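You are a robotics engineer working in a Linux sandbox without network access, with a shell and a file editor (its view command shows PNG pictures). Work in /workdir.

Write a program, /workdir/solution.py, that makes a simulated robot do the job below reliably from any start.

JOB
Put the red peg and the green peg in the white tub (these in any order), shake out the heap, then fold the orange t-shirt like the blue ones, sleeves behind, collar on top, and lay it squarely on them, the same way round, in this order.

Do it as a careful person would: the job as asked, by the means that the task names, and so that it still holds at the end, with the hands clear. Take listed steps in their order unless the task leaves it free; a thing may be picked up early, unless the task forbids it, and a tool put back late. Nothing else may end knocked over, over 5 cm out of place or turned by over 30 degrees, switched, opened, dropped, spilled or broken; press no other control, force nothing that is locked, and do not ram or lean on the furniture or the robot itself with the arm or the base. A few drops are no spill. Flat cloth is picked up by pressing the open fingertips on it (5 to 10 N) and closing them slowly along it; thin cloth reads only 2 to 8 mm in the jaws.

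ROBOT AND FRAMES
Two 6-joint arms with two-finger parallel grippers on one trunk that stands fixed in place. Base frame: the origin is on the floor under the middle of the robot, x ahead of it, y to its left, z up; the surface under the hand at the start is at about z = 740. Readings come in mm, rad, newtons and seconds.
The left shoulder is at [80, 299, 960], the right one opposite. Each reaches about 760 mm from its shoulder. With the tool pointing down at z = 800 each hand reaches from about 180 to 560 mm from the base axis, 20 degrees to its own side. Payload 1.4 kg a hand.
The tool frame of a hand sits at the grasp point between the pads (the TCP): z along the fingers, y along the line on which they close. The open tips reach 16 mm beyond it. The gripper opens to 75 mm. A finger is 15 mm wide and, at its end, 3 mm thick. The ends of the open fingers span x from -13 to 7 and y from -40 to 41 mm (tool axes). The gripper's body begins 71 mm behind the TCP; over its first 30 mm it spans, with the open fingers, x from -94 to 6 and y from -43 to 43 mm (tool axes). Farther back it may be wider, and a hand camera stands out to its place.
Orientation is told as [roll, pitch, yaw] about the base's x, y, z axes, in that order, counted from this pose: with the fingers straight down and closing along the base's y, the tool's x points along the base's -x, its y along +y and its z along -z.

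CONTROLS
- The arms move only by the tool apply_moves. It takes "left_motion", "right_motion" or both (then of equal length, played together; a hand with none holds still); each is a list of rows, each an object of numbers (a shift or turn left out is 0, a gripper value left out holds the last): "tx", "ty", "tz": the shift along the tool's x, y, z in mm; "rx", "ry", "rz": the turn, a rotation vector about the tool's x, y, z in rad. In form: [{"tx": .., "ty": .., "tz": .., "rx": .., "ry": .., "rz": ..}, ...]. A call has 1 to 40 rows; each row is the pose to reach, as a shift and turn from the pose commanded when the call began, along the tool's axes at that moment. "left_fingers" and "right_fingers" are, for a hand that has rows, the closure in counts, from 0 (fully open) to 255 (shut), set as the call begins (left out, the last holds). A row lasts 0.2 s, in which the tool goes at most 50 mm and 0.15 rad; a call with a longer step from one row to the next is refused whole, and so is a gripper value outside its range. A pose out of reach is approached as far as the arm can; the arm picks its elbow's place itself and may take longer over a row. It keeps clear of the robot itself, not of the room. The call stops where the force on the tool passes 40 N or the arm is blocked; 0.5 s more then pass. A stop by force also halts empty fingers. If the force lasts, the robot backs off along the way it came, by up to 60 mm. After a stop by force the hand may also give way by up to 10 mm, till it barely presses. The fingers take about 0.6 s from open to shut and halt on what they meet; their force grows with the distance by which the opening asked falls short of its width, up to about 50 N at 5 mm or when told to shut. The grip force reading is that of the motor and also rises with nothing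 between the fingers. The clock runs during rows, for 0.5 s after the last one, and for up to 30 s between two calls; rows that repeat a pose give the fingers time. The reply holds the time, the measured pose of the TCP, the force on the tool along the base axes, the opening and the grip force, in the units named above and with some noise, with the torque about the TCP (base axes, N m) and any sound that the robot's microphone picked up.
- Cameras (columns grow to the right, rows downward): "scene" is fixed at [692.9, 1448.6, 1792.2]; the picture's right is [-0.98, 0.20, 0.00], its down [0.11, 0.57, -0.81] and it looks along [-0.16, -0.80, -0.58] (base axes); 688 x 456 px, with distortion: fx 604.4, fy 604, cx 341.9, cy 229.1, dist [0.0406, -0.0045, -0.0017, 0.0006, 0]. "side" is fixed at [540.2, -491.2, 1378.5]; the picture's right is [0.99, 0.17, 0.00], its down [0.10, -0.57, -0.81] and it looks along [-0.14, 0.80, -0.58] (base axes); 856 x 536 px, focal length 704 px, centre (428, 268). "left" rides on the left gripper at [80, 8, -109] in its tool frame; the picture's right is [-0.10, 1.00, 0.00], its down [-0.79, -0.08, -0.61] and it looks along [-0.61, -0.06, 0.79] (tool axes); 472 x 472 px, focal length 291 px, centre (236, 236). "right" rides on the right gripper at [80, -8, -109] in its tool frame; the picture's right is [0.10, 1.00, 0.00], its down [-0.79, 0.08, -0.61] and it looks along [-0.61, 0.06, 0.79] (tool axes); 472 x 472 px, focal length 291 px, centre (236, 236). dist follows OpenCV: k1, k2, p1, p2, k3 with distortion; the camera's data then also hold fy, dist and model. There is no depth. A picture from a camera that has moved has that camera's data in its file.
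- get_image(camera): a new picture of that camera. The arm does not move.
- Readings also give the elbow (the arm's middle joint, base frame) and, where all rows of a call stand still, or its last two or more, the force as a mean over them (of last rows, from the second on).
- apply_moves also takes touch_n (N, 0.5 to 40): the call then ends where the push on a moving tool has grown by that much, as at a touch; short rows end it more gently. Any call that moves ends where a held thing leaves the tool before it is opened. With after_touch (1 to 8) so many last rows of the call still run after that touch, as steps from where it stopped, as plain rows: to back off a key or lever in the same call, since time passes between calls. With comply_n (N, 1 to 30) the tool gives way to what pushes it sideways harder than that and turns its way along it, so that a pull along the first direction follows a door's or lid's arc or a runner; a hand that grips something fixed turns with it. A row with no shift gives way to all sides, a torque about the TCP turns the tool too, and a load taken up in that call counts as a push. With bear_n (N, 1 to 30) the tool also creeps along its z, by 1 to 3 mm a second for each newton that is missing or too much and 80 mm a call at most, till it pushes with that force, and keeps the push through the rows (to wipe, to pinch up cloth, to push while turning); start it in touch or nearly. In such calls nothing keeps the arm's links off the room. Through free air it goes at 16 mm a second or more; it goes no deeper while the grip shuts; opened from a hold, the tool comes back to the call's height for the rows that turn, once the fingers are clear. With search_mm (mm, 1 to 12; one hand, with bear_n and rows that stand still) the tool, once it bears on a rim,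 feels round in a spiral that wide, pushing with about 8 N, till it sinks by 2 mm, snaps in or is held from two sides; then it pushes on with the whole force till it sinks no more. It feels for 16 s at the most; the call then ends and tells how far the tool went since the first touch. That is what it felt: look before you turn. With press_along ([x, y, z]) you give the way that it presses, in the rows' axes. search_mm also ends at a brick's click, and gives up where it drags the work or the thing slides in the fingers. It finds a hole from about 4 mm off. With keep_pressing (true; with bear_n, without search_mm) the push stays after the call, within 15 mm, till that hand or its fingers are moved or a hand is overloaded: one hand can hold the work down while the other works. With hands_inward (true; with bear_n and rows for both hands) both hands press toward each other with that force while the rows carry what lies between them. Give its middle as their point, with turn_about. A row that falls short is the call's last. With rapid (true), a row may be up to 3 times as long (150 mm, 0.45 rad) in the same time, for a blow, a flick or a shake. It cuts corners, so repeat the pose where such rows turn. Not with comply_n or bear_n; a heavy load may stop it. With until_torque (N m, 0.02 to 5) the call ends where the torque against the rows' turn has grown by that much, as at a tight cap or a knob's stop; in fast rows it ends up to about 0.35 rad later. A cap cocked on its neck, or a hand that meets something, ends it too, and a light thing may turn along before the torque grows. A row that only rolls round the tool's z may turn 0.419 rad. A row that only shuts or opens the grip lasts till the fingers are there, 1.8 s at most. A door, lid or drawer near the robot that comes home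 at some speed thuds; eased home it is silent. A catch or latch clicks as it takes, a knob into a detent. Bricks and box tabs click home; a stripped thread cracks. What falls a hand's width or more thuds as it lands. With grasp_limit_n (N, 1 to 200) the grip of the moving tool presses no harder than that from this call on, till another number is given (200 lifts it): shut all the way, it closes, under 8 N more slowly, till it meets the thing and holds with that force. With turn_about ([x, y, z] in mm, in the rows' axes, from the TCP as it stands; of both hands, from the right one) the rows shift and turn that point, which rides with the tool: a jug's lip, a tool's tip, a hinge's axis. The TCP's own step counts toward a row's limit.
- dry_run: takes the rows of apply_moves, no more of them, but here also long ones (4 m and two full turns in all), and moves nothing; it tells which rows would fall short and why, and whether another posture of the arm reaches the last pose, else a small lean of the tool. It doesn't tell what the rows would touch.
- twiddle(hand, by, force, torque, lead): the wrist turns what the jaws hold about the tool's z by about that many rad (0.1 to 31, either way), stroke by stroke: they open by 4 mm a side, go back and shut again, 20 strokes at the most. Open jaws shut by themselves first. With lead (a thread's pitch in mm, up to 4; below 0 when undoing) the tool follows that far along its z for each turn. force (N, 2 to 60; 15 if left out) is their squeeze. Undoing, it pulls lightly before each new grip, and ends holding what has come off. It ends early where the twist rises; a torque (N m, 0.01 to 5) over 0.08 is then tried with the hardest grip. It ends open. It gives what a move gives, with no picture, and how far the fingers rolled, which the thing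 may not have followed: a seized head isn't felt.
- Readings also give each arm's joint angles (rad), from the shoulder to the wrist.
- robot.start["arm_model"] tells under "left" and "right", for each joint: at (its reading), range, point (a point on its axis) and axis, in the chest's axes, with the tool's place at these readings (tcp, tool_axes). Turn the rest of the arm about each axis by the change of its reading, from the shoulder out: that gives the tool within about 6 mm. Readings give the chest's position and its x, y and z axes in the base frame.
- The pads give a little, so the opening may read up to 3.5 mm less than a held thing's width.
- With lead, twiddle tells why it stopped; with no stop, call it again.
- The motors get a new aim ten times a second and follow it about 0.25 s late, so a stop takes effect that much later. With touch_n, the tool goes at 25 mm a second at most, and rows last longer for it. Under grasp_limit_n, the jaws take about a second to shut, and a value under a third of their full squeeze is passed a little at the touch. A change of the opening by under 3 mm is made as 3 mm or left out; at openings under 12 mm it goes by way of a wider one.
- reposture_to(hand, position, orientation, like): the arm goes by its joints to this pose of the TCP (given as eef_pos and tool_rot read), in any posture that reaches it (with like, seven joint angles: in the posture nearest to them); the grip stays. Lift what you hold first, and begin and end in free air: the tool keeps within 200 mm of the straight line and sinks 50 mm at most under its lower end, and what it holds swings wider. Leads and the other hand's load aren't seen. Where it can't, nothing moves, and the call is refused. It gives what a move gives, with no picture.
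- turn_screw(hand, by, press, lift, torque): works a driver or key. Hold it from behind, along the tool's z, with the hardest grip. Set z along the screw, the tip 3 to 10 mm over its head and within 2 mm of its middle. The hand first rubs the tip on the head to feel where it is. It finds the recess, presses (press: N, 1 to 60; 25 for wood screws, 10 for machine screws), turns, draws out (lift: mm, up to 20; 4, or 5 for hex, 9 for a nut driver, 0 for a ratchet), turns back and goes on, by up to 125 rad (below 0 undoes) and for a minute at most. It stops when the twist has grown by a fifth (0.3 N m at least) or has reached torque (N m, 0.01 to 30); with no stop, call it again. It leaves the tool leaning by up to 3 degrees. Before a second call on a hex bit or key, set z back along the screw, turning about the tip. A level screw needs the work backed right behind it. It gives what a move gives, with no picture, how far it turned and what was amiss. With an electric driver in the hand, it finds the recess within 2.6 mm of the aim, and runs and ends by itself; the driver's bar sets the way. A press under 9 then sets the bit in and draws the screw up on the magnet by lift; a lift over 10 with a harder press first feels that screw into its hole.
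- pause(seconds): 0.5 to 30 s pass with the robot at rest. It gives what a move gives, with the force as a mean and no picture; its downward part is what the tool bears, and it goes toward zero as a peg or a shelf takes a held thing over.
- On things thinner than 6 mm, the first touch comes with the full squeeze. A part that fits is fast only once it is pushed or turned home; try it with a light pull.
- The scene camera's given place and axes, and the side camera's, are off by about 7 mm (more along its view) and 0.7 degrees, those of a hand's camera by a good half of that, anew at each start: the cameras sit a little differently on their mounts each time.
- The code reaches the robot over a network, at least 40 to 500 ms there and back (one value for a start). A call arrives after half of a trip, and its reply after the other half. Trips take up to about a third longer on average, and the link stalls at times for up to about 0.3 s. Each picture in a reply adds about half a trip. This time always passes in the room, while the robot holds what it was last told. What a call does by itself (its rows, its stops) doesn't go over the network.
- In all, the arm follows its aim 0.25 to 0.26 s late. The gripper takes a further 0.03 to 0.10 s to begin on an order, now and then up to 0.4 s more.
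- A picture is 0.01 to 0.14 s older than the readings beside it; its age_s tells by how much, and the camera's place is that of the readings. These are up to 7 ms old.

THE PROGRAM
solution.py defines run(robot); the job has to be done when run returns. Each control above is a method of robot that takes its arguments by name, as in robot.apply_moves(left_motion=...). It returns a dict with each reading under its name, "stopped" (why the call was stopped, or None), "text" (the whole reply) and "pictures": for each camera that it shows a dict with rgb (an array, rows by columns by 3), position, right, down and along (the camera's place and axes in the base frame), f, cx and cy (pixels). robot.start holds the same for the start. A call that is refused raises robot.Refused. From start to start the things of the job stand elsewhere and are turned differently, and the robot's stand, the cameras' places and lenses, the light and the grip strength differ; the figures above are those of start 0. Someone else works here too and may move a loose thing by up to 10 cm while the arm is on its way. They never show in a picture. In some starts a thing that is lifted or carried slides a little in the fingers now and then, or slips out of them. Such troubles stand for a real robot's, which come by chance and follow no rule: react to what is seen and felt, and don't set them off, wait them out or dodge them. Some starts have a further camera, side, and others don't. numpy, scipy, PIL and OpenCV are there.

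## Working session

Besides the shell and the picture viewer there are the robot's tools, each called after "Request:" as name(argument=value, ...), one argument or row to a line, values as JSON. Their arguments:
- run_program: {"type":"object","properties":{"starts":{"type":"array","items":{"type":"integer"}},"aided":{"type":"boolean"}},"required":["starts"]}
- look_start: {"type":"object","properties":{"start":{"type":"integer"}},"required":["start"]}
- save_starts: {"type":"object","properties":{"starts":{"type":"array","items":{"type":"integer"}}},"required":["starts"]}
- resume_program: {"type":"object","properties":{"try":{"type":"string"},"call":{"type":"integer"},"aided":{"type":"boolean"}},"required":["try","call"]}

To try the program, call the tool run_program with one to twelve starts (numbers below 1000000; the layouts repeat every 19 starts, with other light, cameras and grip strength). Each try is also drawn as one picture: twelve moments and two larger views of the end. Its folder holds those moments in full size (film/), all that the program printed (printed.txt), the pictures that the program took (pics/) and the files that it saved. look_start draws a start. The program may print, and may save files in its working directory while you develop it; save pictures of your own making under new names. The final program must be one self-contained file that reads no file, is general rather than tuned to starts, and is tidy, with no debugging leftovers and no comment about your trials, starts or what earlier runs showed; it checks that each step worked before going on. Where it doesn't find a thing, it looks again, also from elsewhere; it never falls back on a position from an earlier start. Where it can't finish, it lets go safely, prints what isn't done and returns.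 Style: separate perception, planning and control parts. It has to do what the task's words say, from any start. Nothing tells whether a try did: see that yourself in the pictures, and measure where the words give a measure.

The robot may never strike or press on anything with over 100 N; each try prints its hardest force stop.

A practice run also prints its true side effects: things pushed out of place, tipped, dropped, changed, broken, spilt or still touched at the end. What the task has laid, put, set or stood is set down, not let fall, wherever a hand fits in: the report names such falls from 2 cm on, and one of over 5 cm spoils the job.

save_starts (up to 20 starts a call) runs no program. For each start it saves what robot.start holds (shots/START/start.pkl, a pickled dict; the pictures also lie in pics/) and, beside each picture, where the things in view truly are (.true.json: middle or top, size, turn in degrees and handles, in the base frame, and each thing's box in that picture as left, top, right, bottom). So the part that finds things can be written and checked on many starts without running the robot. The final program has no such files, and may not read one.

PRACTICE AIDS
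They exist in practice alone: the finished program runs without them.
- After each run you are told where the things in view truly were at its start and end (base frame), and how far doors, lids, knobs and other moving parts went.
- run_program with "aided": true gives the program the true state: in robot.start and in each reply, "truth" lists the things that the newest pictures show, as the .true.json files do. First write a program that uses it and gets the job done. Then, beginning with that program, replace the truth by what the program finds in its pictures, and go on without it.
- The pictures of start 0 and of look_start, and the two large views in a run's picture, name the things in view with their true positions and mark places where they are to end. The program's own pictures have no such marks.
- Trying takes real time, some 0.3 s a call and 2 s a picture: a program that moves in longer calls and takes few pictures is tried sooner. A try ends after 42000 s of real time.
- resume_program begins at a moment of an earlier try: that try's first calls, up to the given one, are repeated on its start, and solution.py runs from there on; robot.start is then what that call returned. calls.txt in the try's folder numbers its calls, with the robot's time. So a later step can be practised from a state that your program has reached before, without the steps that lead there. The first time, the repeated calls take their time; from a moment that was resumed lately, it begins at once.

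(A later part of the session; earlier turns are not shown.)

```bash
cd /workdir && cat src/d_calib.py src/e_things.py
```

```text
# ---------------------------------------------------------------- perception: where the hands truly are
FULL_OPENING = 75.0
TIP = vec(1.0, 0.0, 14.5)
SEEN_TIP, SEEN_TIP_SPAN = vec(6.0, 0.0, 14.5), 78.6
CAMERA_PLACE = {"left": vec(80.8, 6.9, -109.6), "right": vec(80.9, -7.9, -109.2)}
CAMERA_AXES = {hand: Rotation.from_matrix([[-0.0976 * s, 0.9952, 0.0], [-0.7868, -0.0772 * s, -0.6124],
                                           [-0.6094, -0.0596 * s, 0.7906]]).as_matrix() for hand, s in SIDE.items()}


class ArmModel:
    """What lies between an arm's readings and its true pose: joint offsets, a shift and the camera's seat."""

    def __init__(self, hand):
        self.hand = hand
        self.offsets = np.zeros(6)
        self.shift = np.zeros(3)
        self.camera_place = CAMERA_PLACE[hand]
        self.hidden = None

    def pose(self, q):
        tcp, axes = forward(self.hand, q + self.offsets)
        return tcp + self.shift + axes @ TIP, axes

    def slopes(self, q):
        """How far the fingertips go for each joint's turn."""
        points = self.pose(q[..., None, :] + np.vstack([np.zeros(6), 1e-5 * np.eye(6)]))[0]
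        return (points[..., 1:, :] - points[..., :1, :]) * 1e5

    def joints(self, tip, axes):
        return inverse(self.hand, tip - self.shift - axes @ TIP, axes) - self.offsets

    def camera_pose(self, q):
        tcp, axes = forward(self.hand, q + self.offsets)
        return tcp + self.shift + axes @ self.camera_place, CAMERA_AXES[self.hand] @ np.swapaxes(axes, -1, -2)

    def view(self, picture, q):
        view = View(self.hand, picture)
        axes = view.axes.T @ CAMERA_AXES[self.hand]
        exact = inverse(self.hand, view.position - axes @ CAMERA_PLACE[self.hand], axes)
        view.joints = exact if np.abs(exact - q).max() < 0.2 else q
        self.correct(view)
        return view

    def correct(self, view, play=0.0):
        view.position, view.axes = self.camera_pose(view.joints + play)
        if self.hidden is not None:
            view.hidden = self.hidden

    def hidden_at(self, opening):
        """What the gripper hides at an opening: the open fingers, smeared inward."""
        hidden = self.hidden.copy()
        for share in np.linspace(0, 1 - opening / FULL_OPENING, 13)[1:] if opening < FULL_OPENING - 2 else ():
            for side, half in ((1, np.s_[:, :236]), (-1, np.s_[:, 236:])):
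                shear = np.array([[1, 0.25 * side * share, 26 * side * share], [0, 1, -8 * share]])
                hidden[half] |= cv2.warpAffine(self.hidden[half].astype(np.uint8), shear, hidden[half].shape[::-1]) > 0
        return hidden

    def find_fingers(self, views):
        """The open fingers are what stays dark in all pictures; their tips tell where the camera sits."""
        light = np.percentile([view.rgb.max(-1) for view in views], 75, axis=0)
        level = (np.median(light[170:260, 200:270]) + np.percentile(light[230:300, 90:380], 12)) / 2
        dark = grow(shrink(light < level, 1), 1)
        dark[:165] = False
        dark[345:] = True
        dark = np.maximum.accumulate(blobs(dark)[0], axis=0)
        self.hidden = grow(dark, 3)
        tips = []
        for column in (110, 270):
            finger = pixels_of(dark[:, column:column + 90])
            top = finger[:, 1].min()
            tips.append((finger[finger[:, 1] <= top + 2, 0].mean() + column, top))
        rays = views[0].local_rays(tips) @ CAMERA_AXES[self.hand]
        rays /= rays[:, 2:]
        place = SEEN_TIP - rays.mean(0) * SEEN_TIP_SPAN / (rays[1, 1] - rays[0, 1])
        if np.linalg.norm(place - CAMERA_PLACE[self.hand]) < 22:
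            self.camera_place = place


class Grid:
    """A level raster seen from above: rows run toward the robot, columns to its right."""

    def __init__(self, x_range, y_range, step, z):
        self.step, self.corner = step, vec(x_range[1], y_range[1])
        x, y = np.meshgrid(np.arange(x_range[1], x_range[0], -step), np.arange(y_range[1], y_range[0], -step),
                           indexing="ij")
        self.points = np.stack([x, y, np.full(x.shape, z)], -1).astype(np.float32)
        self.shape = x.shape

    def to_table(self, pixels):
        return self.corner - np.asarray(pixels, float)[..., ::-1] * self.step

    def to_pixels(self, places):
        return ((self.corner - np.asarray(places, float)[..., :2]) / self.step)[..., ::-1]

    def fill(self, polygon):
        mask = np.zeros(self.shape, np.uint8)
        return cv2.fillPoly(mask, [np.round(self.to_pixels(polygon) * 16).astype(np.int32)], 1, shift=4) > 0

    def read(self, image, places):
        pixels = self.to_pixels(places)
        return ndimage.map_coordinates(np.asarray(image, np.float32), [pixels[..., 1], pixels[..., 0]],
                                       order=1, mode="nearest")


def outline_of(mask):
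    contours = cv2.findContours(mask.astype(np.uint8), cv2.RETR_EXTERNAL, cv2.CHAIN_APPROX_NONE)[0]
    return max(contours, key=cv2.contourArea)[:, 0].astype(float)


def whole_things(view, mask, z, areas):
    """Convex outlines, on the level z, of the parts of a mask that show whole and have an area in the range."""
    rim = grow(view.hidden, 2)
    rim[:2] = rim[-2:] = rim[:, :2] = rim[:, -2:] = True
    found = []
    for part in blobs(shrink(grow(mask, 2), 2) & ~view.hidden, 15):
        hull = cv2.convexHull(view.on_level(outline_of(part), z)[:, :2].astype(np.float32))[:, 0]
        x, y = hull.mean(0)
        if not (part & rim).any() and areas[0] < cv2.contourArea(hull) < areas[1] and 170 < x < 760 and abs(y) < 620:
            found.append(hull)
    return found


class Calibration:
    """Fits both arm models so that all hand pictures agree, first on the things, then on the table's grain."""

    OFFSET_SPREAD = vec(0.004, 0.003, 0.003, 0.06, 0.06, 0.06)
    PLAY_SPREAD = vec(0.003, 0.0015, 0.0015, 0.003, 0.003, 0.003)
    TIP_SPREAD = 6.0
    PATCH = 20

    def __init__(self, models, views):
        self.models, self.views = models, views
        self.play = np.zeros((len(views), 6))
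        self.grid = Grid((150, 820), (-560, 450), 2.0, TABLE_Z)

    def run(self):
        """Returns the share of grain patches that agree in the end."""
        for hand, model in self.models.items():
            model.find_fingers([view for view in self.views if view.camera == hand])
        self.place_views()
        things = []
        for _ in range(2):
            things = self.thing_pairs()
            self.adjust(things)
        agree = 0.0
        for reach in (14, 7, 4):
            grain = self.grain_pairs(reach)
            errors = self.adjust(things + grain)[len(things):]
            agree = float(np.mean(errors < 2.0)) if grain else 0.0
        return agree

    def place_views(self):
        for view, play in zip(self.views, self.play):
            self.models[view.camera].correct(view, play)

    def ray(self, index, point):
        return self.views[index].axes @ (point - self.views[index].position)

    def thing_pairs(self):
        seen = {}
        for index, view in enumerate(self.views):
            colours = view.colours()
            heap = grow(shrink((colours.orange | colours.yellow) & (colours.light > 50), 2), 2)
            kinds = ((colours.red, 10, (500, 4000), 3), (colours.green, 10, (500, 4000), 3),
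                     (heap, 35, (15e3, 9e4), 12), (colours.blue, 32, (3e4, 9e4), 8))
            for kind, (mask, height, areas, spread) in enumerate(kinds):
                for hull in whole_things(view, mask, TABLE_Z + height, areas)[:1]:
                    point = vec(*cv2.minAreaRect(hull)[0], TABLE_Z + height)
                    seen.setdefault((kind, point[2], spread), []).append((index, self.ray(index, point)))
        return [(a, b, ray_a, ray_b, z, np.eye(2) / (spread * np.sqrt(len(sights))))
                for (_, z, spread), sights in seen.items() for a, ray_a in sights for b, ray_b in sights if a < b]

    def grain(self, view):
        colours, points = view.colours(), self.grid.points
        bare = shrink(grow(colours.wood, 1) & ~view.hidden & (colours.light < 250), 5)
        away = points - view.position
        sharp = (away ** 2).sum(-1) / np.abs(away[..., 2]) < 4.0 * view.focal[0]
        weight = ((view.sample(bare, points) > 0.99) & sharp).astype(np.float32)

        def smooth(image, along, across):
            spread = {"ksize": (0, 0), "sigmaX": along, "sigmaY": across}
            return cv2.GaussianBlur(image * weight, **spread) / (cv2.GaussianBlur(weight, **spread) + 1e-4)

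        shade = view.sample(np.log(view.rgb.mean(-1) + 5), points)
        detail = smooth(shade, 1.5, 1.0) - smooth(shade, 7, 7)
        return np.clip(detail - 0.8 * smooth(detail, 10, 0.3), -0.025, 0.025) * weight, weight > 0

    def grain_pairs(self, reach):
        grains = [self.grain(view) for view in self.views]
        half, wide = self.PATCH, self.PATCH + reach
        pairs = []
        for row in range(wide, self.grid.shape[0] - wide, 28):
            for col in range(wide, self.grid.shape[1] - wide, 28):
                patch = np.s_[row - half:row + half + 1, col - half:col + half + 1]
                window = np.s_[row - wide:row + wide + 1, col - wide:col + wide + 1]
                seeing = [i for i, (_, valid) in enumerate(grains) if valid[patch].mean() > 0.8]
                for a, b in itertools.combinations(seeing, 2):
                    peak = self.peak(cv2.matchTemplate(grains[b][0][window], grains[a][0][patch], cv2.TM_CCORR_NORMED))
                    if peak:
                        point = self.grid.points[row, col]
                        match = point - self.grid.step * vec(*(peak[0] - reach), 0)
                        pairs.append((a, b, self.ray(a, point), self.ray(b, match), TABLE_Z, peak[1]))
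        return pairs

    @staticmethod
    def peak(scores):
        """The place of a clear best score, and a weight matrix from how sharp it is."""
        _, best, _, (j, i) = cv2.minMaxLoc(scores)
        if best < 0.55 or min(i, j) == 0 or max(i, j) == len(scores) - 1:
            return None
        s = scores[i - 1:i + 2, j - 1:j + 2].astype(float)
        mixed = (s[0, 2] + s[2, 0] - s[0, 0] - s[2, 2]) / 4
        curve = np.array([[2 * best - s[0, 1] - s[2, 1], mixed], [mixed, 2 * best - s[1, 0] - s[1, 2]]])
        if np.linalg.det(curve) < 1e-7:
            return None
        place = vec(i, j) + np.linalg.solve(curve, vec(s[2, 1] - s[0, 1], s[1, 2] - s[1, 0]) / 2)
        return place, np.linalg.cholesky(curve / (1.02 - best)).T

    def adjust(self, pairs):
        """Robust least squares over the models and each picture's joint play; returns each pair's error."""
        if not pairs:
            return np.zeros(0)
        first, second, rays_a, rays_b, levels, weights = (np.array(column) for column in zip(*pairs))
        size = 18 + self.play.size
        for _ in range(8):
            poses = [self.nudged_poses(index) for index in range(len(self.views))]
            places, frames = np.array([p for p, _ in poses]), np.array([a for _, a in poses])
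            a, height_a = self.landing(places[first], frames[first], rays_a, levels)
            b, height_b = self.landing(places[second], frames[second], rays_b, levels)
            height = height_a[:, :1] + height_b[:, :1]
            # Misses are scaled by the cameras' height, or shrinking the whole scene would lessen them.
            by_a = (a - b[:, :1]) * (height / (height_a + height_b[:, :1]))[..., None] @ weights.transpose(0, 2, 1)
            by_b = (a[:, :1] - b) * (height / (height_a[:, :1] + height_b))[..., None] @ weights.transpose(0, 2, 1)
            miss = by_a[:, 0]
            errors = np.linalg.norm(miss, axis=1)
            scaled = errors / max(2 * np.percentile(errors, 35), 1.0)
            trust = 1 / np.sqrt(1 + scaled ** 2) / (1 + (scaled / 4) ** 2)
            slopes = np.zeros((len(pairs), size, 2))
            each = np.arange(len(pairs))[:, None]
            start = np.array([9 * HANDS.index(view.camera) for view in self.views])
            for index, nudged in ((first, by_a), (second, by_b)):
                slope = (nudged[:, 1:] - nudged[:, :1]) * 1e5 * trust[:, None, None]
                slopes[each, start[index, None] + np.arange(9)] += slope
                slopes[each, 18 + 6 * index[:, None] + np.arange(6)] += slope[:, :6]
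            prior_slopes, prior_miss = self.priors(size)
            slopes = np.vstack([slopes.transpose(0, 2, 1).reshape(-1, size), prior_slopes])
            miss = np.r_[(miss * trust[:, None]).ravel(), prior_miss]
            step = -np.linalg.solve(slopes.T @ slopes, slopes.T @ miss)
            for model, change in zip(self.models.values(), step[:18].reshape(2, 9)):
                model.offsets, model.shift = model.offsets + change[:6], model.shift + change[6:]
            self.play += step[18:].reshape(-1, 6)
        self.place_views()
        return errors

    def nudged_poses(self, index):
        view = self.views[index]
        nudges = np.vstack([np.zeros(9), 1e-5 * np.eye(9)])
        places, frames = self.models[view.camera].camera_pose(view.joints + self.play[index] + nudges[:, :6])
        return places + nudges[:, 6:], frames

    @staticmethod
    def landing(places, frames, rays, levels):
        ways = np.einsum("mi,mnij->mnj", rays, frames)
        heights = places[..., 2] - levels[:, None]
        return places[..., :2] - ways[..., :2] * (heights / ways[..., 2])[..., None], heights

    def priors(self, size):
        slopes, miss = np.zeros((size, size)), np.zeros(size)
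        for at, (hand, model) in zip((0, 9), self.models.items()):
            slopes[at:at + 6, at:at + 6] = np.diag(1 / self.OFFSET_SPREAD)
            miss[at:at + 6] = model.offsets / self.OFFSET_SPREAD
            working = vec(420, 230 * SIDE[hand], 850)
            q = inverse(hand, working, TOOL_DOWN) + model.offsets
            tcp = forward(hand, q)[0]
            lever = (forward(hand, q + 1e-5 * np.eye(6))[0] - tcp).T * 1e5
            slopes[at + 6:at + 9, at:at + 9] = np.c_[lever, np.eye(3)] / self.TIP_SPREAD
            miss[at + 6:at + 9] = (tcp + model.shift - working) / self.TIP_SPREAD
        slopes[18:, 18:] = np.diag(np.tile(1 / self.PLAY_SPREAD, len(self.views)))
        miss[18:] = (self.play / self.PLAY_SPREAD).ravel()
        return slopes, miss


# ---------------------------------------------------------------- perception: pegs and tub
TUB_RADIUS, TUB_HEIGHT, TUB_FLOOR = 60.0, 45.0, 4.0


def find_peg(views, colour):
    """The middle and heading of a peg, from the picture that shows it nearest."""
    found = []
    for view in views:
        for hull in whole_things(view, getattr(view.colours(), colour), TABLE_Z + 9, (600, 4500)):
            m = cv2.moments(hull)
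            heading = np.arctan2(2 * m["mu11"], m["mu20"] - m["mu02"]) / 2
            frame = flat_turn(heading)
            low, high = (hull @ frame).min(0), (hull @ frame).max(0)
            if 55 < high[0] - low[0] < 115 and high[1] - low[1] < 52:
                middle = frame @ (low + high) / 2
                found.append((np.linalg.norm(view.position - vec(*middle, TABLE_Z)), Spot(middle, heading)))
    return min(found, key=lambda entry: entry[0])[1] if found else None


def find_tub(views):
    """The plain white disc that has table around it, from the picture that shows it best."""
    grid = Grid((200, 780), (-100, 680), 2.0, TABLE_Z + TUB_HEIGHT)
    radius = np.hypot(*np.mgrid[-38:39, -38:39]) * grid.step
    inside, ring = radius < TUB_RADIUS, (radius > TUB_RADIUS) & (radius < TUB_RADIUS + 14)

    def share(mask, kernel):
        return cv2.filter2D(mask, -1, (kernel / kernel.sum()).astype(np.float32), borderType=cv2.BORDER_CONSTANT)

    best, found = 0.0, None
    for view in views:
        colours, free = view.colours(), ~view.hidden
        pegs = grow(colours.red | colours.green, 3)
        pale = colours.grey & (colours.light > 70) & ~pegs
        tint = np.clip(colours.rg, -0.3, 0.06) * ~pegs
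        patterned = (np.abs(tint - blur(tint, 3) / (blur(~pegs, 3) + 1e-6)) > 0.03) & ~pegs
        layers = (free, pale, pegs, colours.wood & ~pale, patterned)
        seen, *inner, wood, pattern = (view.sample(mask & free, grid.points) for mask in layers)
        shown = share(seen, inside)
        white, pegged, pattern = (share(mask, inside) / (shown + 0.02) for mask in (*inner, pattern))
        framed = share(wood, ring) / (share(seen, ring) + 0.02)
        likely = (shown > 0.85) & (white > 0.45) & (white + pegged > 0.75) & (pattern < 0.11) & (framed > 0.6)
        score = (2 * (white + pegged) + framed) * likely
        if score.max() > best:
            _, best, _, pixel = cv2.minMaxLoc(score)
            found = Spot(grid.to_table(pixel), 0.0)
    return found
```

```bash
cd /workdir && cat src/f_cloth.py src/g_shirt.py
```

```text
# ---------------------------------------------------------------- perception: outlines of garments
PILE_Z = TABLE_Z + 42


class Frame:
    """Axes on the table: u across a garment, v from its collar toward its other end."""

    def __init__(self, origin, angle):
        self.origin, self.angle, self.axes = origin, angle, flat_turn(angle)

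    def place(self, uv):
        return self.origin + np.asarray(uv, float) @ self.axes.T

    def local(self, places):
        return (places - self.origin) @ self.axes


class Cloth:
    """A garment from above. A place counts as covered where no picture shows anything else there."""

    def __init__(self, views, blue=False, z=TABLE_Z + 5):
        self.grid = grid = Grid((120, 900), (-640, 500), 2.0, z)
        marks = np.zeros((*grid.shape, 4), bool)
        for view in views:
            colours = view.colours()
            fabric = colours.blue if blue else colours.orange | colours.yellow
            foreign = ~fabric & (colours.rg < -0.04) & (colours.light > 45)
            layers = np.dstack([fabric, ~fabric & colours.clear, colours.yellow, foreign])
            marks |= view.sample(layers & ~view.hidden[..., None], grid.points) > 0.5
        shown, bare, printed, foreign = np.moveaxis(marks, -1, 0)
        parts = blobs(shrink(grow(shrink(shown & ~bare, 1), 3), 2), 1000)
        if not parts:
            raise Trouble("the blue pile is not in view" if blue else "the orange t-shirt is not in view")
        self.outline = grid.to_table(outline_of(parts[0]))
        self.mask = grid.fill(self.outline)
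        self.soft = blur(self.mask, 2)
        self.area = self.mask.sum() * grid.step ** 2
        self.places = grid.to_table(pixels_of(self.mask))
        self.middle = self.places.mean(0)
        self.outline_seen = float(grid.read(grow(bare, 3), self.outline).mean())
        prints = blobs(grow(printed & shrink(self.mask, 2), 4), 250)
        self.print_place = grid.to_table(pixels_of(prints[0] & printed).mean(0)) if prints else None
        self.near_things = grow(shrink(foreign & ~self.mask, 2), 22)

    def covers(self, places):
        return self.grid.read(self.mask, places) > 0.5

    def is_clear(self, place):
        """Whether a pinch there keeps off other things."""
        return self.grid.read(self.near_things, [place])[0] < 0.5

    def extent(self, frame, u):
        """Where the cloth begins and ends along a line of the frame."""
        across, along = frame.local(self.places).T
        along = along[np.abs(across - u) < 6]
        return (along.min(), along.max()) if len(along) else (0.0, 0.0)

    def tip_at(self, place):
        """A place on the outline, with the heading in which the cloth sticks out there."""
        return Spot(place, heading_of(place - self.places[np.linalg.norm(self.places - place, axis=1) < 45].mean(0)))

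    def farthest_from(self, place):
        return self.tip_at(self.outline[np.linalg.norm(self.outline - place, axis=1).argmax()])

    def corners(self):
        """The outline's corners, each with the share of its surroundings that is cloth; the sharpest first."""
        shares = self.grid.read((blur(self.mask, 5) + blur(self.mask, 12)) / 2, self.outline)
        found = []
        while shares.min() < 0.43:
            place = self.outline[shares.argmin()]
            found.append((self.tip_at(place), float(shares.min())))
            shares[np.linalg.norm(self.outline - place, axis=1) < 50] = 1
        return found

    def near_side(self):
        """The straight line that fits the side toward the robot: a place on it and the heading into the cloth."""
        headings = np.radians(np.arange(-30.0, 31.0, 2.0))
        ways = np.stack([np.cos(headings), np.sin(headings)])
        levels = np.percentile(self.places[::7] @ ways, 2.5, axis=0) - 5
        best = (self.middle @ ways - levels).argmin()
        return Spot(ways[:, best] * levels[best], headings[best])


class Box(Frame):
    """The rectangle along the sides of a folded garment, with its origin in the middle."""

    def __init__(self, cloth, collar_heading):
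        angles = collar_heading + np.pi / 2 + np.radians(np.arange(-30.0, 30.1, 0.5))
        turned = cloth.outline @ flat_turn(angles)
        low, high = np.percentile(turned, [8, 92], axis=1)
        inside = np.minimum(np.abs(turned - low[:, None]), np.abs(turned - high[:, None])).min(-1)
        best = np.minimum(inside, 12).mean(1).argmin()
        low[best, 1] = np.percentile(turned[best, :, 1], 1.5)
        super().__init__(flat_turn(angles[best]) @ (low[best] + high[best]) / 2, angles[best])
        self.middle, self.size = self.origin, high[best] - low[best]
        self.collar_heading = self.angle - np.pi / 2
        self.overhang = float((np.abs(self.local(cloth.outline)) - self.size / 2).max())
        self.filled = cloth.area / self.size.prod()


def find_pile(views):
    """The pile's top. Its collar end is the one that the neckline and the sloping shoulders leave emptier."""
    try:
        cloth = Cloth(views, blue=True, z=PILE_Z - 6)
    except Trouble:
        return None
    _, (width, length), degrees = cv2.minAreaRect(cloth.outline.astype(np.float32))
    box = Box(cloth, np.radians(degrees + 90 * (length > width)))
    if cloth.outline_seen < 0.85 or box.size.min() < 140 or box.size.max() > 290:
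        return None
    v = box.local(cloth.places)[:, 1]
    return box if (v < v.min() + 16).sum() < (v > v.max() - 16).sum() else Box(cloth, box.collar_heading + np.pi)


# ---------------------------------------------------------------- perception: how the shirt lies
# The pattern of the flat shirt: u runs across it from its middle, v from the collar to the hem.
HALF_PATTERN = np.array([(0, 12), (54, 0), (68, 12), (139, 45), (243, 122), (192, 195), (155, 182), (152, 425)], float)
PATTERN = np.vstack([HALF_PATTERN, HALF_PATTERN[:0:-1] * (-1, 1)])
CUFF, HEM, SLEEVE_TOP = HALF_PATTERN[4], HALF_PATTERN[7], vec(182, 77)
PATTERN_MIDDLE, PRINT_PLACE = vec(0, 205), vec(0, 186)
PATTERN_GRID = Grid((-400, 400), (-200, 600), 2.0, 0.0)
PATTERN_MASK = PATTERN_GRID.fill(PATTERN)
PATTERN_DEPTH = 2 * (ndimage.distance_transform_edt(PATTERN_MASK) - ndimage.distance_transform_edt(~PATTERN_MASK))
PATTERN_POINTS = PATTERN_GRID.to_table(pixels_of(PATTERN_MASK[::5, ::5]) * 5)
PATTERN_RIM = PATTERN_GRID.to_table(outline_of(PATTERN_MASK))


class Layout(Frame):
    """The pattern on the table, folded once: what would lie before the crease is turned over it."""

    def __init__(self, origin, angle, crease, misfit):
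        super().__init__(origin, angle)
        self.crease, self.misfit = crease, misfit

    def beyond(self, place):
        return (place - self.crease.middle) @ toward(self.crease.heading)

    def mirrored(self, place):
        return place - 2 * self.beyond(place) * toward(self.crease.heading)

    def place_folded(self, uv):
        place = self.place(uv)
        return place if self.beyond(place) > 0 else self.mirrored(place)

    def part_at(self, place):
        """The point of the pattern's rim that lies at a place on the outline, and whether it lies there alone."""
        layers = self.local(np.array([place, self.mirrored(place)]))
        depths = PATTERN_GRID.read(PATTERN_DEPTH, layers)
        uv = layers[depths.argmax()]
        alone = depths.max() < 45 and (depths.min() < -25 or self.beyond(place) < 40)
        return PATTERN_RIM[np.linalg.norm(PATTERN_RIM - uv, axis=1).argmin()], alone

    def front_up(self, cloth):
        """Whether the front of the part that is not turned over looks up."""
        return (cloth.print_place is not None) == (self.beyond(self.place(PRINT_PLACE)) > 0)


def near_side(frame):
    """The sign of u on the side toward the robot."""
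    return -1 if frame.axes[0, 0] > 0 else 1


def align(cloth, frame):
    """The frame in which the flat pattern follows the outline and the print best, leaving out the near sleeve."""
    u, v = frame.local(cloth.outline[::3]).T
    outline = cloth.outline[::3][(near_side(frame) * u < 110) | (v > 260)]

    def misses(change):
        rim = PATTERN_GRID.read(PATTERN_DEPTH, moved(change).local(outline))
        return np.r_[rim, [moved(change).local(cloth.print_place)[0]] * 30]

    def moved(change):
        angle = frame.angle + change[2] / 200
        return Frame(frame.place(PATTERN_MIDDLE) + change[:2] - flat_turn(angle) @ PATTERN_MIDDLE, angle)

    change = np.zeros(3)
    for scale in np.linspace(25, 5, 20):
        miss = misses(change)
        trust = 1 / np.sqrt(1 + (miss / scale) ** 2)
        slopes = np.stack([misses(change + step) - misses(change - step) for step in 2 * np.eye(3)], 1) / 4
        change -= np.linalg.lstsq(slopes * trust[:, None], miss * trust, rcond=None)[0]
    return moved(change)


def open_frame(cloth, layout):
    """The shirt's frame if it lies open and front up, with one side toward the robot."""
    if cloth.print_place is None or layout.misfit > 0.3:
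        return None
    frame = align(cloth, layout)
    body = PATTERN_POINTS[np.abs(PATTERN_POINTS[:, 0]) < 125]
    top, bottom = cloth.extent(frame, 85 * near_side(frame))
    stray = PATTERN_GRID.read(PATTERN_DEPTH, frame.local(cloth.places)) < -20
    checks = (abs(frame.axes[0, 0]) > 0.7, cloth.covers(frame.place(body)).mean() > 0.88, stray.mean() < 0.04,
              np.linalg.norm((frame.local(cloth.print_place) - PRINT_PLACE) / (10, 30)) < 1, 365 < bottom - top < 425,
              cloth.covers(frame.place([(-85, 36), (-50, 20), (0, 32), (50, 20), (85, 36)])).all())
    return frame if all(checks) else None


class FoldedShapes:
    """The outlines that one fold gives the pattern, as coarse rasters along (s) and across (t) the crease."""

    STEP, SLEEVE_WEIGHT, SURPLUS_WEIGHT = 10.0, 0.3, 2.0
    S, T = np.arange(-300.0, 301.0, STEP), np.arange(STEP / 2, 540.0, STEP)
    ANGLES, DEPTHS = np.radians(np.arange(0.0, 360.0, 6.0)), np.arange(0.0, 271.0, STEP)
    SHIFTS = np.arange(-70.0, 71.0, STEP)

    def __init__(self):
        sleeves = np.abs(PATTERN_GRID.points[..., 0]) > HEM[0]
        images = blur(PATTERN_MASK, 2), blur((PATTERN_DEPTH > 8) * np.where(sleeves, self.SLEEVE_WEIGHT, 1), 2)
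        across = np.arange(-self.T[-1] - self.DEPTHS[-1], self.T[-1] + 1, self.STEP)
        raster = np.stack(np.meshgrid(across, self.S, indexing="ij"), -1)
        rows = [np.searchsorted(across, side * self.T - self.DEPTHS[:, None] - 1) for side in (1, -1)]
        kernels, totals = [], []
        for angle in self.ANGLES:
            uv = PATTERN_MIDDLE + raster @ flat_turn(angle).T
            covers, weights = (np.maximum(*PATTERN_GRID.read(image, uv)[rows, :]) for image in images)
            kernels.append(weights + self.SURPLUS_WEIGHT * covers)
            totals.append(weights.sum((1, 2)))
        self.totals = np.ravel(totals)
        self.kernels = np.reshape(kernels, (len(self.totals), -1))
        prints = (PRINT_PLACE - PATTERN_MIDDLE) @ flat_turn(self.ANGLES)
        self.print_t = np.abs(prints[:, :1] + self.DEPTHS).ravel()
        self.print_s = np.repeat(prints[:, 1], len(self.DEPTHS))

    def fit(self, cloth):
        """The layout that explains the cloth best; its misfit is the share of the area that stays unexplained."""
        crease = cloth.near_side()
        axes = flat_turn(crease.heading)
        start = crease.middle + axes[:, 1] * ((cloth.middle - crease.middle) @ axes[:, 1])
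        shift, t, s = np.meshgrid(self.SHIFTS, self.T, self.S, indexing="ij")
        seen = cloth.grid.read(cloth.soft, start + np.stack([t, s + shift], -1) @ axes.T).reshape(len(shift), -1)
        misfit = (self.totals[:, None] - self.kernels @ seen.T) * self.STEP ** 2 / cloth.area + self.SURPLUS_WEIGHT
        if cloth.print_place is not None:
            t, s = (cloth.print_place - start) @ axes
            off = np.hypot(self.print_t[:, None] - t, self.print_s[:, None] + self.SHIFTS - s)
            misfit += np.clip(off - 25, 0, 80) / 300
        i, j, k = np.unravel_index(misfit.argmin(), (len(self.ANGLES), len(self.DEPTHS), len(self.SHIFTS)))
        angle = crease.heading - self.ANGLES[i]
        middle = start + axes @ (self.DEPTHS[j], self.SHIFTS[k])
        return Layout(middle - flat_turn(angle) @ PATTERN_MIDDLE, angle, crease, float(misfit.min()))
```

```bash
cd /workdir && cat src/m_paths.py src/n_moves.py
```

```text
# ---------------------------------------------------------------- planning: postures and paths
KEEP_OUT = np.array([[[-100, -442, 780], [217, 442, 920]], [[-100, -45, 858], [45, 45, 2000]],
                     [[880, -2000, 0], [2000, 2000, 2500]], [[550, -2000, 1480], [2000, 2000, 2500]]], float)
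HAND_CORNERS = np.array([[x, side * y, z] for x, y, z in ((-94, 43, -71), (-15, 62, -55), (108, 25, -98))
                         for side in (-1, 1)], float)
ARM_GAP, THING_HEIGHT = 8.0, 45.0
LEANS = np.radians(np.arange(-60.0, 106.0, 7.5))
ROW_TIME, ROW_SHIFT, ROW_TURN, RAPID_LOAD = 0.2, 49.0, 0.147, 2.75
QUICK, STEADY, GENTLE = 450.0, 250.0, 110.0


class Trouble(Exception):
    """A step could not be planned or did not go as planned."""


class Goal:
    """A place for the fingertips. The jaws close along the heading jaw, within slack; the fingers point by tilt
    toward that heading, within sway. With an offset (tool axes), the place is meant for that point of the hand."""

    def __init__(self, point, jaw, slack=0.0, tilt=0.0, sway=0.0, lean=0.0, offset=(0, 0, 0)):
        self.point, self.offset, self.lean = vec(*point), vec(*offset), lean
        self.jaw, self.slack, self.tilt, self.sway = jaw, slack, tilt, sway


def room_gap(hand, q):
    """The least distance from the arm to the trunk, the wall and the shelf."""
    centres, radii = hull_spheres(hand, q)
    centres = centres[..., 4:, None, :]
    outside = np.maximum(np.maximum(KEEP_OUT[:, 0] - centres, centres - KEEP_OUT[:, 1]), 0)
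    return (np.linalg.norm(outside, axis=-1).min(-1) - radii[4:]).min(-1)


def floor_gap(model, q, things=()):
    """The least height of the gripper's body and camera over the table, or over things (middle, radius) on it."""
    tip, axes = model.pose(q)
    corners = tip[..., None, :] + (HAND_CORNERS - TIP) @ np.swapaxes(axes, -1, -2)
    heights = corners[..., 2] - TABLE_Z
    for middle, radius in things:
        heights = heights - THING_HEIGHT * (np.linalg.norm(corners[..., :2] - middle, axis=-1) < radius)
    return heights.min(-1)


def natural_jaw(hand, point):
    return heading_of(vec(*point[:2]) - BASE[hand][:2]) + np.pi / 2


def spread_over(limit, step):
    return np.linspace(-limit, limit, 2 * int(np.ceil(limit / step)) + 1)


def postures(model, goal, flip, things):
    """Postures that reach a goal, with costs that favour upright ones with room around them."""
    choices = np.meshgrid(spread_over(goal.slack, 0.2), LEANS, spread_over(goal.sway, 0.25))
    slack, lean, sway = (values.ravel() for values in choices)
    axes = attitude(goal.jaw + flip + slack, lean, goal.tilt * np.cos(flip) + sway)
    q = model.joints(goal.point - axes @ goal.offset, axes)
    room = joint_room(q)
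    cost = 2 * slack ** 2 + 0.6 * (lean - goal.lean * np.cos(flip)) ** 2 + 1.5 * sway ** 2 + 8 * np.maximum(0.12 - room, 0) ** 2
    q, cost = q[room > 0.025], cost[room > 0.025]
    gap = np.minimum(room_gap(model.hand, q), room_gap(model.hand, q + model.offsets))
    gap = np.minimum(gap, floor_gap(model, q, things) - 6)
    cost += (np.maximum(16 - gap, 0) / 25) ** 2
    return q[gap > 3], cost[gap > 3]


def true_gap(models, left, right):
    """The gap between the arms, as they read and as they truly stand."""
    return np.minimum(arm_gap(left, right), arm_gap(left + models["left"].offsets, right + models["right"].offsets))


def best_pair(models, choices, before):
    """The cheapest pair of postures in which, and on the way to which, the arms stay clear of each other."""
    kept = {}
    for hand, (q, cost) in choices.items():
        if before is not None:
            changes = (q - before[hand])[:, 3:]
            untwisted = np.abs(changes[:, 2]) < 2.0
            q, cost = q[untwisted], (cost + 0.25 * (changes ** 2).sum(1))[untwisted]
        order = np.argsort(cost)[:130]
        kept[hand] = q[order], cost[order]
    (left, left_cost), (right, right_cost) = kept["left"], kept["right"]
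    total = left_cost[:, None] + right_cost
    for some in np.split(np.argsort(total, axis=None), [12, 200, 1000, 3000, 6000])[:5]:
        i, j = np.divmod(some, max(len(right), 1))
        clear = np.flatnonzero(arm_gap(left[i], right[j]) > ARM_GAP)[:150]
        for share in (1.0,) if before is None else (1.0, 0.67, 0.33):
            pair = [q if before is None else before[hand] + share * (q - before[hand])
                    for hand, q in zip(HANDS, (left[i[clear]], right[j[clear]]))]
            in_room = np.minimum(room_gap("left", pair[0]), room_gap("right", pair[1])) > -2
            clear = clear[in_room & (true_gap(models, *pair) > ARM_GAP * (1 if share == 1 else 0.4))]
        if len(clear):
            return {"left": left[i[clear[0]]], "right": right[j[clear[0]]]}, total.flat[some[clear[0]]]
    return None, np.inf


def plan(models, start, goals, holding=False, things=()):
    """Postures for each hand's goals, and their cost. Either jaw may lead, unless the hands are holding."""
    flips = {hand: (0.0, np.pi) for hand in goals}
    for hand in goals if holding else ():
        flips[hand] = (np.pi * (models[hand].pose(start[hand])[1][:2, 1] @ toward(goals[hand][0].jaw) < 0),)
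    known = functools.cache(lambda hand, index, flip: postures(models[hand], goals[hand][index], flip, things))
    count = min(len(own) for own in goals.values())
    best, least = None, np.inf
    for choice in itertools.product(*flips.values()):
        pairs, total = [start if holding else None], 0.0
        while len(pairs) <= count and total < least:
            choices = {hand: (start[hand][None], np.zeros(1)) for hand in HANDS}
            choices.update({hand: known(hand, len(pairs) - 1, flip) for hand, flip in zip(flips, choice)})
            pair, cost = best_pair(models, choices, pairs[-1])
            pairs, total = pairs + [pair], total + cost / count
        if total < least:
            best, least = {hand: np.array([pair[hand] for pair in pairs[1:]]) for hand in goals}, total
    return best, least


def part_of(steps, start, stop=None):
    return {hand: q[start:stop] for hand, q in steps.items()}


def row_load(hand, q):
    """The longest step between rows, as a share of what a plain row may take."""
    tcp, axes = forward(hand, q)
    turns = rotvec_of(np.swapaxes(axes[:-1], -1, -2) @ axes[1:])
    return max(np.linalg.norm(np.diff(tcp, axis=0), axis=1).max() / ROW_SHIFT,
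               np.linalg.norm(turns, axis=1).max() / ROW_TURN)


class Path:
    """Joint angles of both arms, row by row, and the rows in which the hands press down or pull apart."""

    def __init__(self, models, start):
        self.models = models
        self.rows = {hand: np.array([start[hand]]) for hand in HANDS}
        self.presses = {hand: {} for hand in HANDS}
        self.pulls = {0: 0.0}

    def through(self, steps, speed, straight=True, ease=True):
        """Goes on through the postures; with straight, the fingertips keep to the lines between them."""
        count = max(len(q) for q in steps.values())
        keys = {hand: np.vstack([rows[-1], steps.get(hand, [rows[-1]] * count)]) for hand, rows in self.rows.items()}
        tips = {hand: self.models[hand].pose(q)[0] for hand, q in keys.items()}
        legs = np.max([np.maximum(np.linalg.norm(np.diff(tips[hand], axis=0), axis=1),
                                  speed / 1.8 * np.abs(np.diff(keys[hand], axis=0)).max(1)) for hand in HANDS], 0)
        marks = np.r_[0, np.cumsum(legs + 1e-3)]
        for number in itertools.count(int(np.ceil(marks[-1] / speed / ROW_TIME))):
            time = np.linspace(0, 1, number + 1)
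            way = marks[-1] * (time - ease * 0.1 * np.sin(2 * np.pi * time))
            rows = {hand: blend(way, marks, keys[hand]) for hand in HANDS}
            if straight:
                rows = self.straightened(rows, {hand: blend(way, marks, tips[hand]) for hand in steps})
            if number > 80 or all(row_load(hand, q) < RAPID_LOAD for hand, q in rows.items()):
                self.rows = {hand: np.vstack([self.rows[hand], q[1:]]) for hand, q in rows.items()}
                return self

    def straightened(self, rows, tips):
        """Rows with the fingertips at the given points, save for giving way to the trunk and to each other."""
        for _ in range(3):
            rows = {**rows, **{hand: self.bent(hand, rows[hand], points) for hand, points in tips.items()}}
            crowding = np.maximum(2 - true_gap(self.models, rows["left"], rows["right"]), 0)
            nearness = {hand: np.maximum(1 - room_gap(hand, rows[hand]), 0) for hand in tips}
            if not crowding.any() and not np.any(list(nearness.values())):
                break
            wrists = {hand: links(hand, q)[0][3] for hand, q in rows.items()}
            for hand in tips:
                apart = (wrists[hand] - wrists[OTHER[hand]]) * (1, 1, 0)
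                tips[hand] += 0.6 * crowding[:, None] * apart / np.linalg.norm(apart, axis=1, keepdims=True)
                tips[hand][:, 0] += nearness[hand]
        return rows

    def bent(self, hand, q, tips):
        """The postures, changed a little so that the fingertips are at the given points."""
        ease = vec(1, 1, 1, 0.3, 0.3, 0)
        low, high = np.minimum(JOINT_LOW + 0.02, q.min(0)), np.maximum(JOINT_HIGH - 0.02, q.max(0))
        for _ in range(5):
            slopes = self.models[hand].slopes(q) * ease[:, None]
            miss = tips - self.models[hand].pose(q)[0]
            pull = np.linalg.solve(np.swapaxes(slopes, 1, 2) @ slopes + 300 * np.eye(3), miss[..., None])
            q = np.clip(q + ease * (slopes @ pull)[..., 0], low, high)
        return q

    def wait(self, number):
        self.rows = {hand: np.vstack([rows] + [rows[-1]] * number) for hand, rows in self.rows.items()}
        return self

    def press(self, hands, newtons, number):
        """Stays in place and presses. The push grows a little, as still rows would wait for the fingers."""
        for hand in hands:
            self.presses[hand].update({len(self.rows[hand]) + i: newtons + 0.1 * (i + 1) for i in range(number)})
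        return self.wait(number)

    def pull(self, newtons):
        """The hands pull apart with this force by the present row."""
        self.pulls[len(self.rows["left"]) - 1] = newtons
        return self

    def force(self, hand, index):
        here, there = (self.models[name].pose(self.rows[name][index])[0] for name in (hand, OTHER[hand]))
        pull = np.interp(index, list(self.pulls), list(self.pulls.values()))
        return pull * unit(here - there) - self.presses[hand].get(index, 0.0) * UP

    def crowding(self, way):
        """How much nearer than wanted a way (stops, hands, joints) comes to the room, the table or the other arm."""
        rows = np.vstack([np.linspace(a, b, 16) for a, b in itertools.pairwise(way)])
        gaps = [(true_gap(self.models, rows[:, 0], rows[:, 1]), 12)]
        for index, (hand, model) in enumerate(self.models.items()):
            q = rows[:, index]
            gaps += [(room_gap(hand, q), 10), (np.minimum(model.pose(q)[0][:, 2] - TABLE_Z, floor_gap(model, q)), 60)]
        return sum(max(min(wanted, gap[0] - 2, gap[-1] - 2) - gap.min(), 0) for gap, wanted in gaps)

    @staticmethod
    def ways(here, there):
        """The direct way, one arm after the other, and then ever wider detours."""
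        moving = np.abs(there - here).max(1, keepdims=True) > 1e-6
        yield np.array([here, there])
        yield np.array([here, [here[0], there[1]], there])
        yield np.array([here, [there[0], here[1]], there])
        chance = np.random.default_rng(0)
        for width in np.linspace(0.3, 1.5, 150):
            stops = here + np.sort(chance.random((2, 2, 1)), axis=0) * (there - here)
            detour = chance.normal((-0.1, -0.1, -0.15, 0, 0, 0), (0.15, 0.15, 0.2, 0.2, 0.25, 0.3), (2, 6))
            stops = np.where(moving, np.clip(stops + width * detour, JOINT_LOW + 0.03, JOINT_HIGH - 0.03), stops)
            yield np.array([here, *stops, there])

    def travel(self, steps, speed=QUICK):
        """Goes to the first of the postures through free air, by the first way that is clear."""
        here = np.array([self.rows[hand][-1] for hand in HANDS])
        there = np.array([steps[hand][0] if hand in steps else self.rows[hand][-1] for hand in HANDS])
        best, least = None, 10.0
        for way in self.ways(here, there):
            crowding = self.crowding(way)
            if crowding < least:
                best, least = way, crowding
            if least == 0:
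                break
        if best is None:
            raise Trouble("no clear way for the arms")
        return self.through({hand: best[1:, HANDS.index(hand)] for hand in steps}, speed, straight=False)


# ---------------------------------------------------------------- planning: where to take the shirt and how to move it
PINCH_OPENING, PINCH_INSET = 44.0, 12.0
LAY_START_X, LAY_END_X, SHAKE_X, TRAIL_X, FAR_FOLD_X = 725.0, 298.0, 470.0, 400.0, 565.0
SHAKE_HEIGHT, SHAKE_STROKE = 510.0, 95.0
Grip = collections.namedtuple("Grip", "tip part")


def over(place, height):
    return vec(*place, TABLE_Z + height)


def pinch_goal(tip, inset, slack=np.pi / 2, height=0.0):
    return Goal(over(tip.middle - inset * toward(tip.heading), height + 1), tip.heading, slack)


def cross(a, b):
    return a[..., 0] * b[..., 1] - a[..., 1] * b[..., 0]


def is_sideways(a, b):
    return a[0] * b[0] > 100 ** 2 and abs(a[1] - b[1]) > 150


def opening_value(a, b):
    """How well the shirt hangs open between two points of its pattern."""
    along = (PATTERN_POINTS - a) @ unit(b - a)
    below = (cross(unit(b - a), PATTERN_POINTS - a) > 0).mean()
    beside = ((along < -20) | (along > np.linalg.norm(b - a) + 20)).mean()
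    return max(below, 1 - below) - 0.6 * beside + 0.3 * is_sideways(a, b)


def holds_on(cloth, layout):
    """Places on the outline by which to take the shirt, each with a cost."""
    holds = cloth.corners()[:8]
    for side in (1, -1) if layout.misfit < 0.25 else ():
        distances = np.linalg.norm(cloth.outline - layout.place_folded(SLEEVE_TOP * (side, 1)), axis=1)
        if distances.min() < 18:
            holds.append((cloth.tip_at(cloth.outline[distances.argmin()]), 0.27))
    return [(tip, cost) for tip, cost in holds if cloth.is_clear(tip.middle)]


def grip_choices(cloth, layout):
    """A hold for each hand by which to lift the shirt, the most promising choices first."""
    ranked = []
    for (a, cost_a), (b, cost_b) in itertools.permutations(holds_on(cloth, layout), 2):
        apart = a.middle - b.middle
        if np.linalg.norm(apart) < 130 or unit(apart)[1] < -0.4:
            continue
        if layout.misfit < 0.25:
            (part_a, alone_a), (part_b, alone_b) = layout.part_at(a.middle), layout.part_at(b.middle)
            value = opening_value(part_a, part_b) + 0.25 * (int(alone_a) + int(alone_b)) - 0.8 * (cost_a + cost_b)
            keeps_face = cross(part_b - part_a, PATTERN_MIDDLE - part_a) > 0
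            value += 0.2 * (layout.front_up(cloth) == keeps_face) + (a.middle[0] + b.middle[0]) / 8000
        else:
            part_a = part_b = None
            far = max(layout.beyond(a.middle), layout.beyond(b.middle))
            value = (np.linalg.norm(apart) + 1.5 * far) / 500 - 2 * (cost_a + cost_b)
        ranked.append((value + 0.05 * unit(apart)[1], {"left": Grip(a, part_a), "right": Grip(b, part_b)}))
    return [grips for _, grips in sorted(ranked, key=lambda entry: -entry[0])]


class Spread:
    """The shirt is held up between both hands, shaken, and drawn onto the table toward the robot."""

    def __init__(self, grips, lane):
        self.tips = {hand: grip.tip for hand, grip in grips.items()}
        left, right = (grips[hand].part for hand in HANDS)
        self.span, self.centre, self.leads = 455.0, lane, dict.fromkeys(HANDS, 0.0)
        if left is not None:
            self.span = np.linalg.norm(left - right) - 40
            self.centre -= (PATTERN_MIDDLE - (left + right) / 2) @ unit(left - right)
        if left is not None and is_sideways(left, right):
            self.leads = {hand: np.clip(SIDE[hand] * (abs(left[0]) - abs(right[0])), 0, 56) for hand in HANDS}
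            self.span = abs(left[1] - right[1]) - 25
            self.centre = lane - (PATTERN_MIDDLE - (left + right) / 2)[1] * np.sign(left[1] - right[1])
        swing = wrap(np.pi / 2 - heading_of(self.tips["left"].middle - self.tips["right"].middle))
        self.jaws = {hand: np.pi * round((tip.heading + swing) / np.pi) for hand, tip in self.tips.items()}

    def goal(self, hand, x, height, sway):
        return Goal(over((x, self.centre + SIDE[hand] * self.span / 2), height), self.jaws[hand], 1.6, sway=sway)

    def lifting(self, hand):
        """Half way up, the top and the bottom of the shake."""
        tip = self.tips[hand]
        top, low = (self.goal(hand, SHAKE_X, SHAKE_HEIGHT + self.leads[hand] - dip, 0.75) for dip in (0, SHAKE_STROKE))
        place = 0.6 * tip.middle + 0.4 * top.point[:2]
        return [Goal(over(place, 220), 0.6 * tip.heading + 0.4 * top.jaw, 1.6, sway=0.5), top, low]

    def laying(self, hand):
        lead = self.leads[hand]
        return [self.goal(hand, LAY_START_X, 410 + lead, 1.5), self.goal(hand, 540, 220 + lead, 0.5),
                self.goal(hand, 395 - 0.4 * lead, 80 + 0.7 * lead, 0.25), self.goal(hand, LAY_END_X - lead, 20, 0.5)]


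def trail_goals(hand, tip, lane):
    """One hand lifts the shirt, shakes it, and draws it out along the table toward its own side."""
    side = SIDE[hand]
    points = [over(0.6 * tip.middle + 0.4 * vec(TRAIL_X, lane), 280), over((TRAIL_X + 20, lane), 590),
              over((TRAIL_X + 20, lane), 590 - SHAKE_STROKE), over((TRAIL_X, lane - 190 * side), 500),
              over((TRAIL_X, lane + 215 * side), 110)]
    return [Goal(point, natural_jaw(hand, point), 0.6) for point in points]


def tuck_goals(cloth, frame, width, strip):
    """Both hands lift the shirt by the ends of its near fold line, so that the near sleeve hangs behind.

    They lay the far sleeve down going outward, and the body over it coming back."""
    side = near_side(frame)
    u = side * (width / 2 + 3)
    top, bottom = cloth.extent(frame, u)
    ends = vec(top + 15, bottom - 14)[::side]
    outward, turned = (heading_of(-side * axes[:, 0]) for axes in (frame.axes, strip.axes))
    turned = outward + wrap(turned - outward)
    track = [(65, 300, 0), (-width / 2, 175, 0), (35 - width / 2, 145, 0), (15, 80, 0.4), (1.5 * width - 190, 22, 0.8)]
    goals = {}
    for hand, v in zip(HANDS, ends):
        place = frame.place((u, v))
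        goals[hand] = [Goal(over(place, 1), outward, 0.2), Goal(over(place + (25, 0), 335), outward, 0.2, sway=0.5)]
        goals[hand] += [Goal(over(strip.place((side * across, v - ends.mean())), height), turned, 0.2, tilt, 0.5)
                        for across, height, tilt in track]
    return goals


def carry_goals(strip, target, slant):
    """Both hands lift the strip across its middle, which folds it, and lay it on the pile from the collar end on.

    With a slant, it is rolled down from its far left corner, so that the left hand need not reach as far."""
    half, length, top = strip.size[0] / 2 - TUNE["inset"], TUNE["length"], PILE_Z - TABLE_Z
    middle = strip.place((0, TUNE["mid"]))
    swing = wrap(target.angle + slant - strip.angle)
    jaw = strip.collar_heading + swing
    corner = target.place((half, TUNE["end"] - length))
    tracks = {}
    for hand, side in SIDE.items():
        end = target.place((side * half, TUNE["end"]))
        way = (corner - end) @ toward(jaw)
        tracks[hand] = [over(end + (share * way + drag) * toward(jaw), top + share * way + lift)
                        for share, drag, lift in ((1, TUNE["drag"], 20), (0.55, 0, 5), (0.2, 0, 20), (0, 0, 22))]
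    lifted, start = over(middle, length + 40), (tracks["left"][0] + tracks["right"][0]) / 2
    goals = {}
    for hand, side in SIDE.items():
        goal = functools.partial(Goal, lean=0.15 + 0.4 * side)
        goals[hand] = [goal(over(middle + side * half * strip.axes[:, 0], 1), strip.collar_heading, 0.1)]
        for centre, turned, roll in ((lifted, 0, 0), ((lifted + start) / 2 + vec(-30, 0, 25), 0.7, slant / 2)):
            heading = strip.collar_heading + turned * swing
            across = vec(*toward(heading + np.pi / 2) * np.cos(roll), -np.sin(roll))
            goals[hand].append(goal(centre + side * half * across, heading, 0.4, 0.25, 0.75))
        for point, turned, tilt in zip(tracks[hand], (0, 0.3, 0.7, 1), (0.25, 0.5, 0.5, TUNE["tilt"])):
            goals[hand].append(goal(point, jaw - turned * slant, 0.6, tilt, 1.25))
    return goals
```

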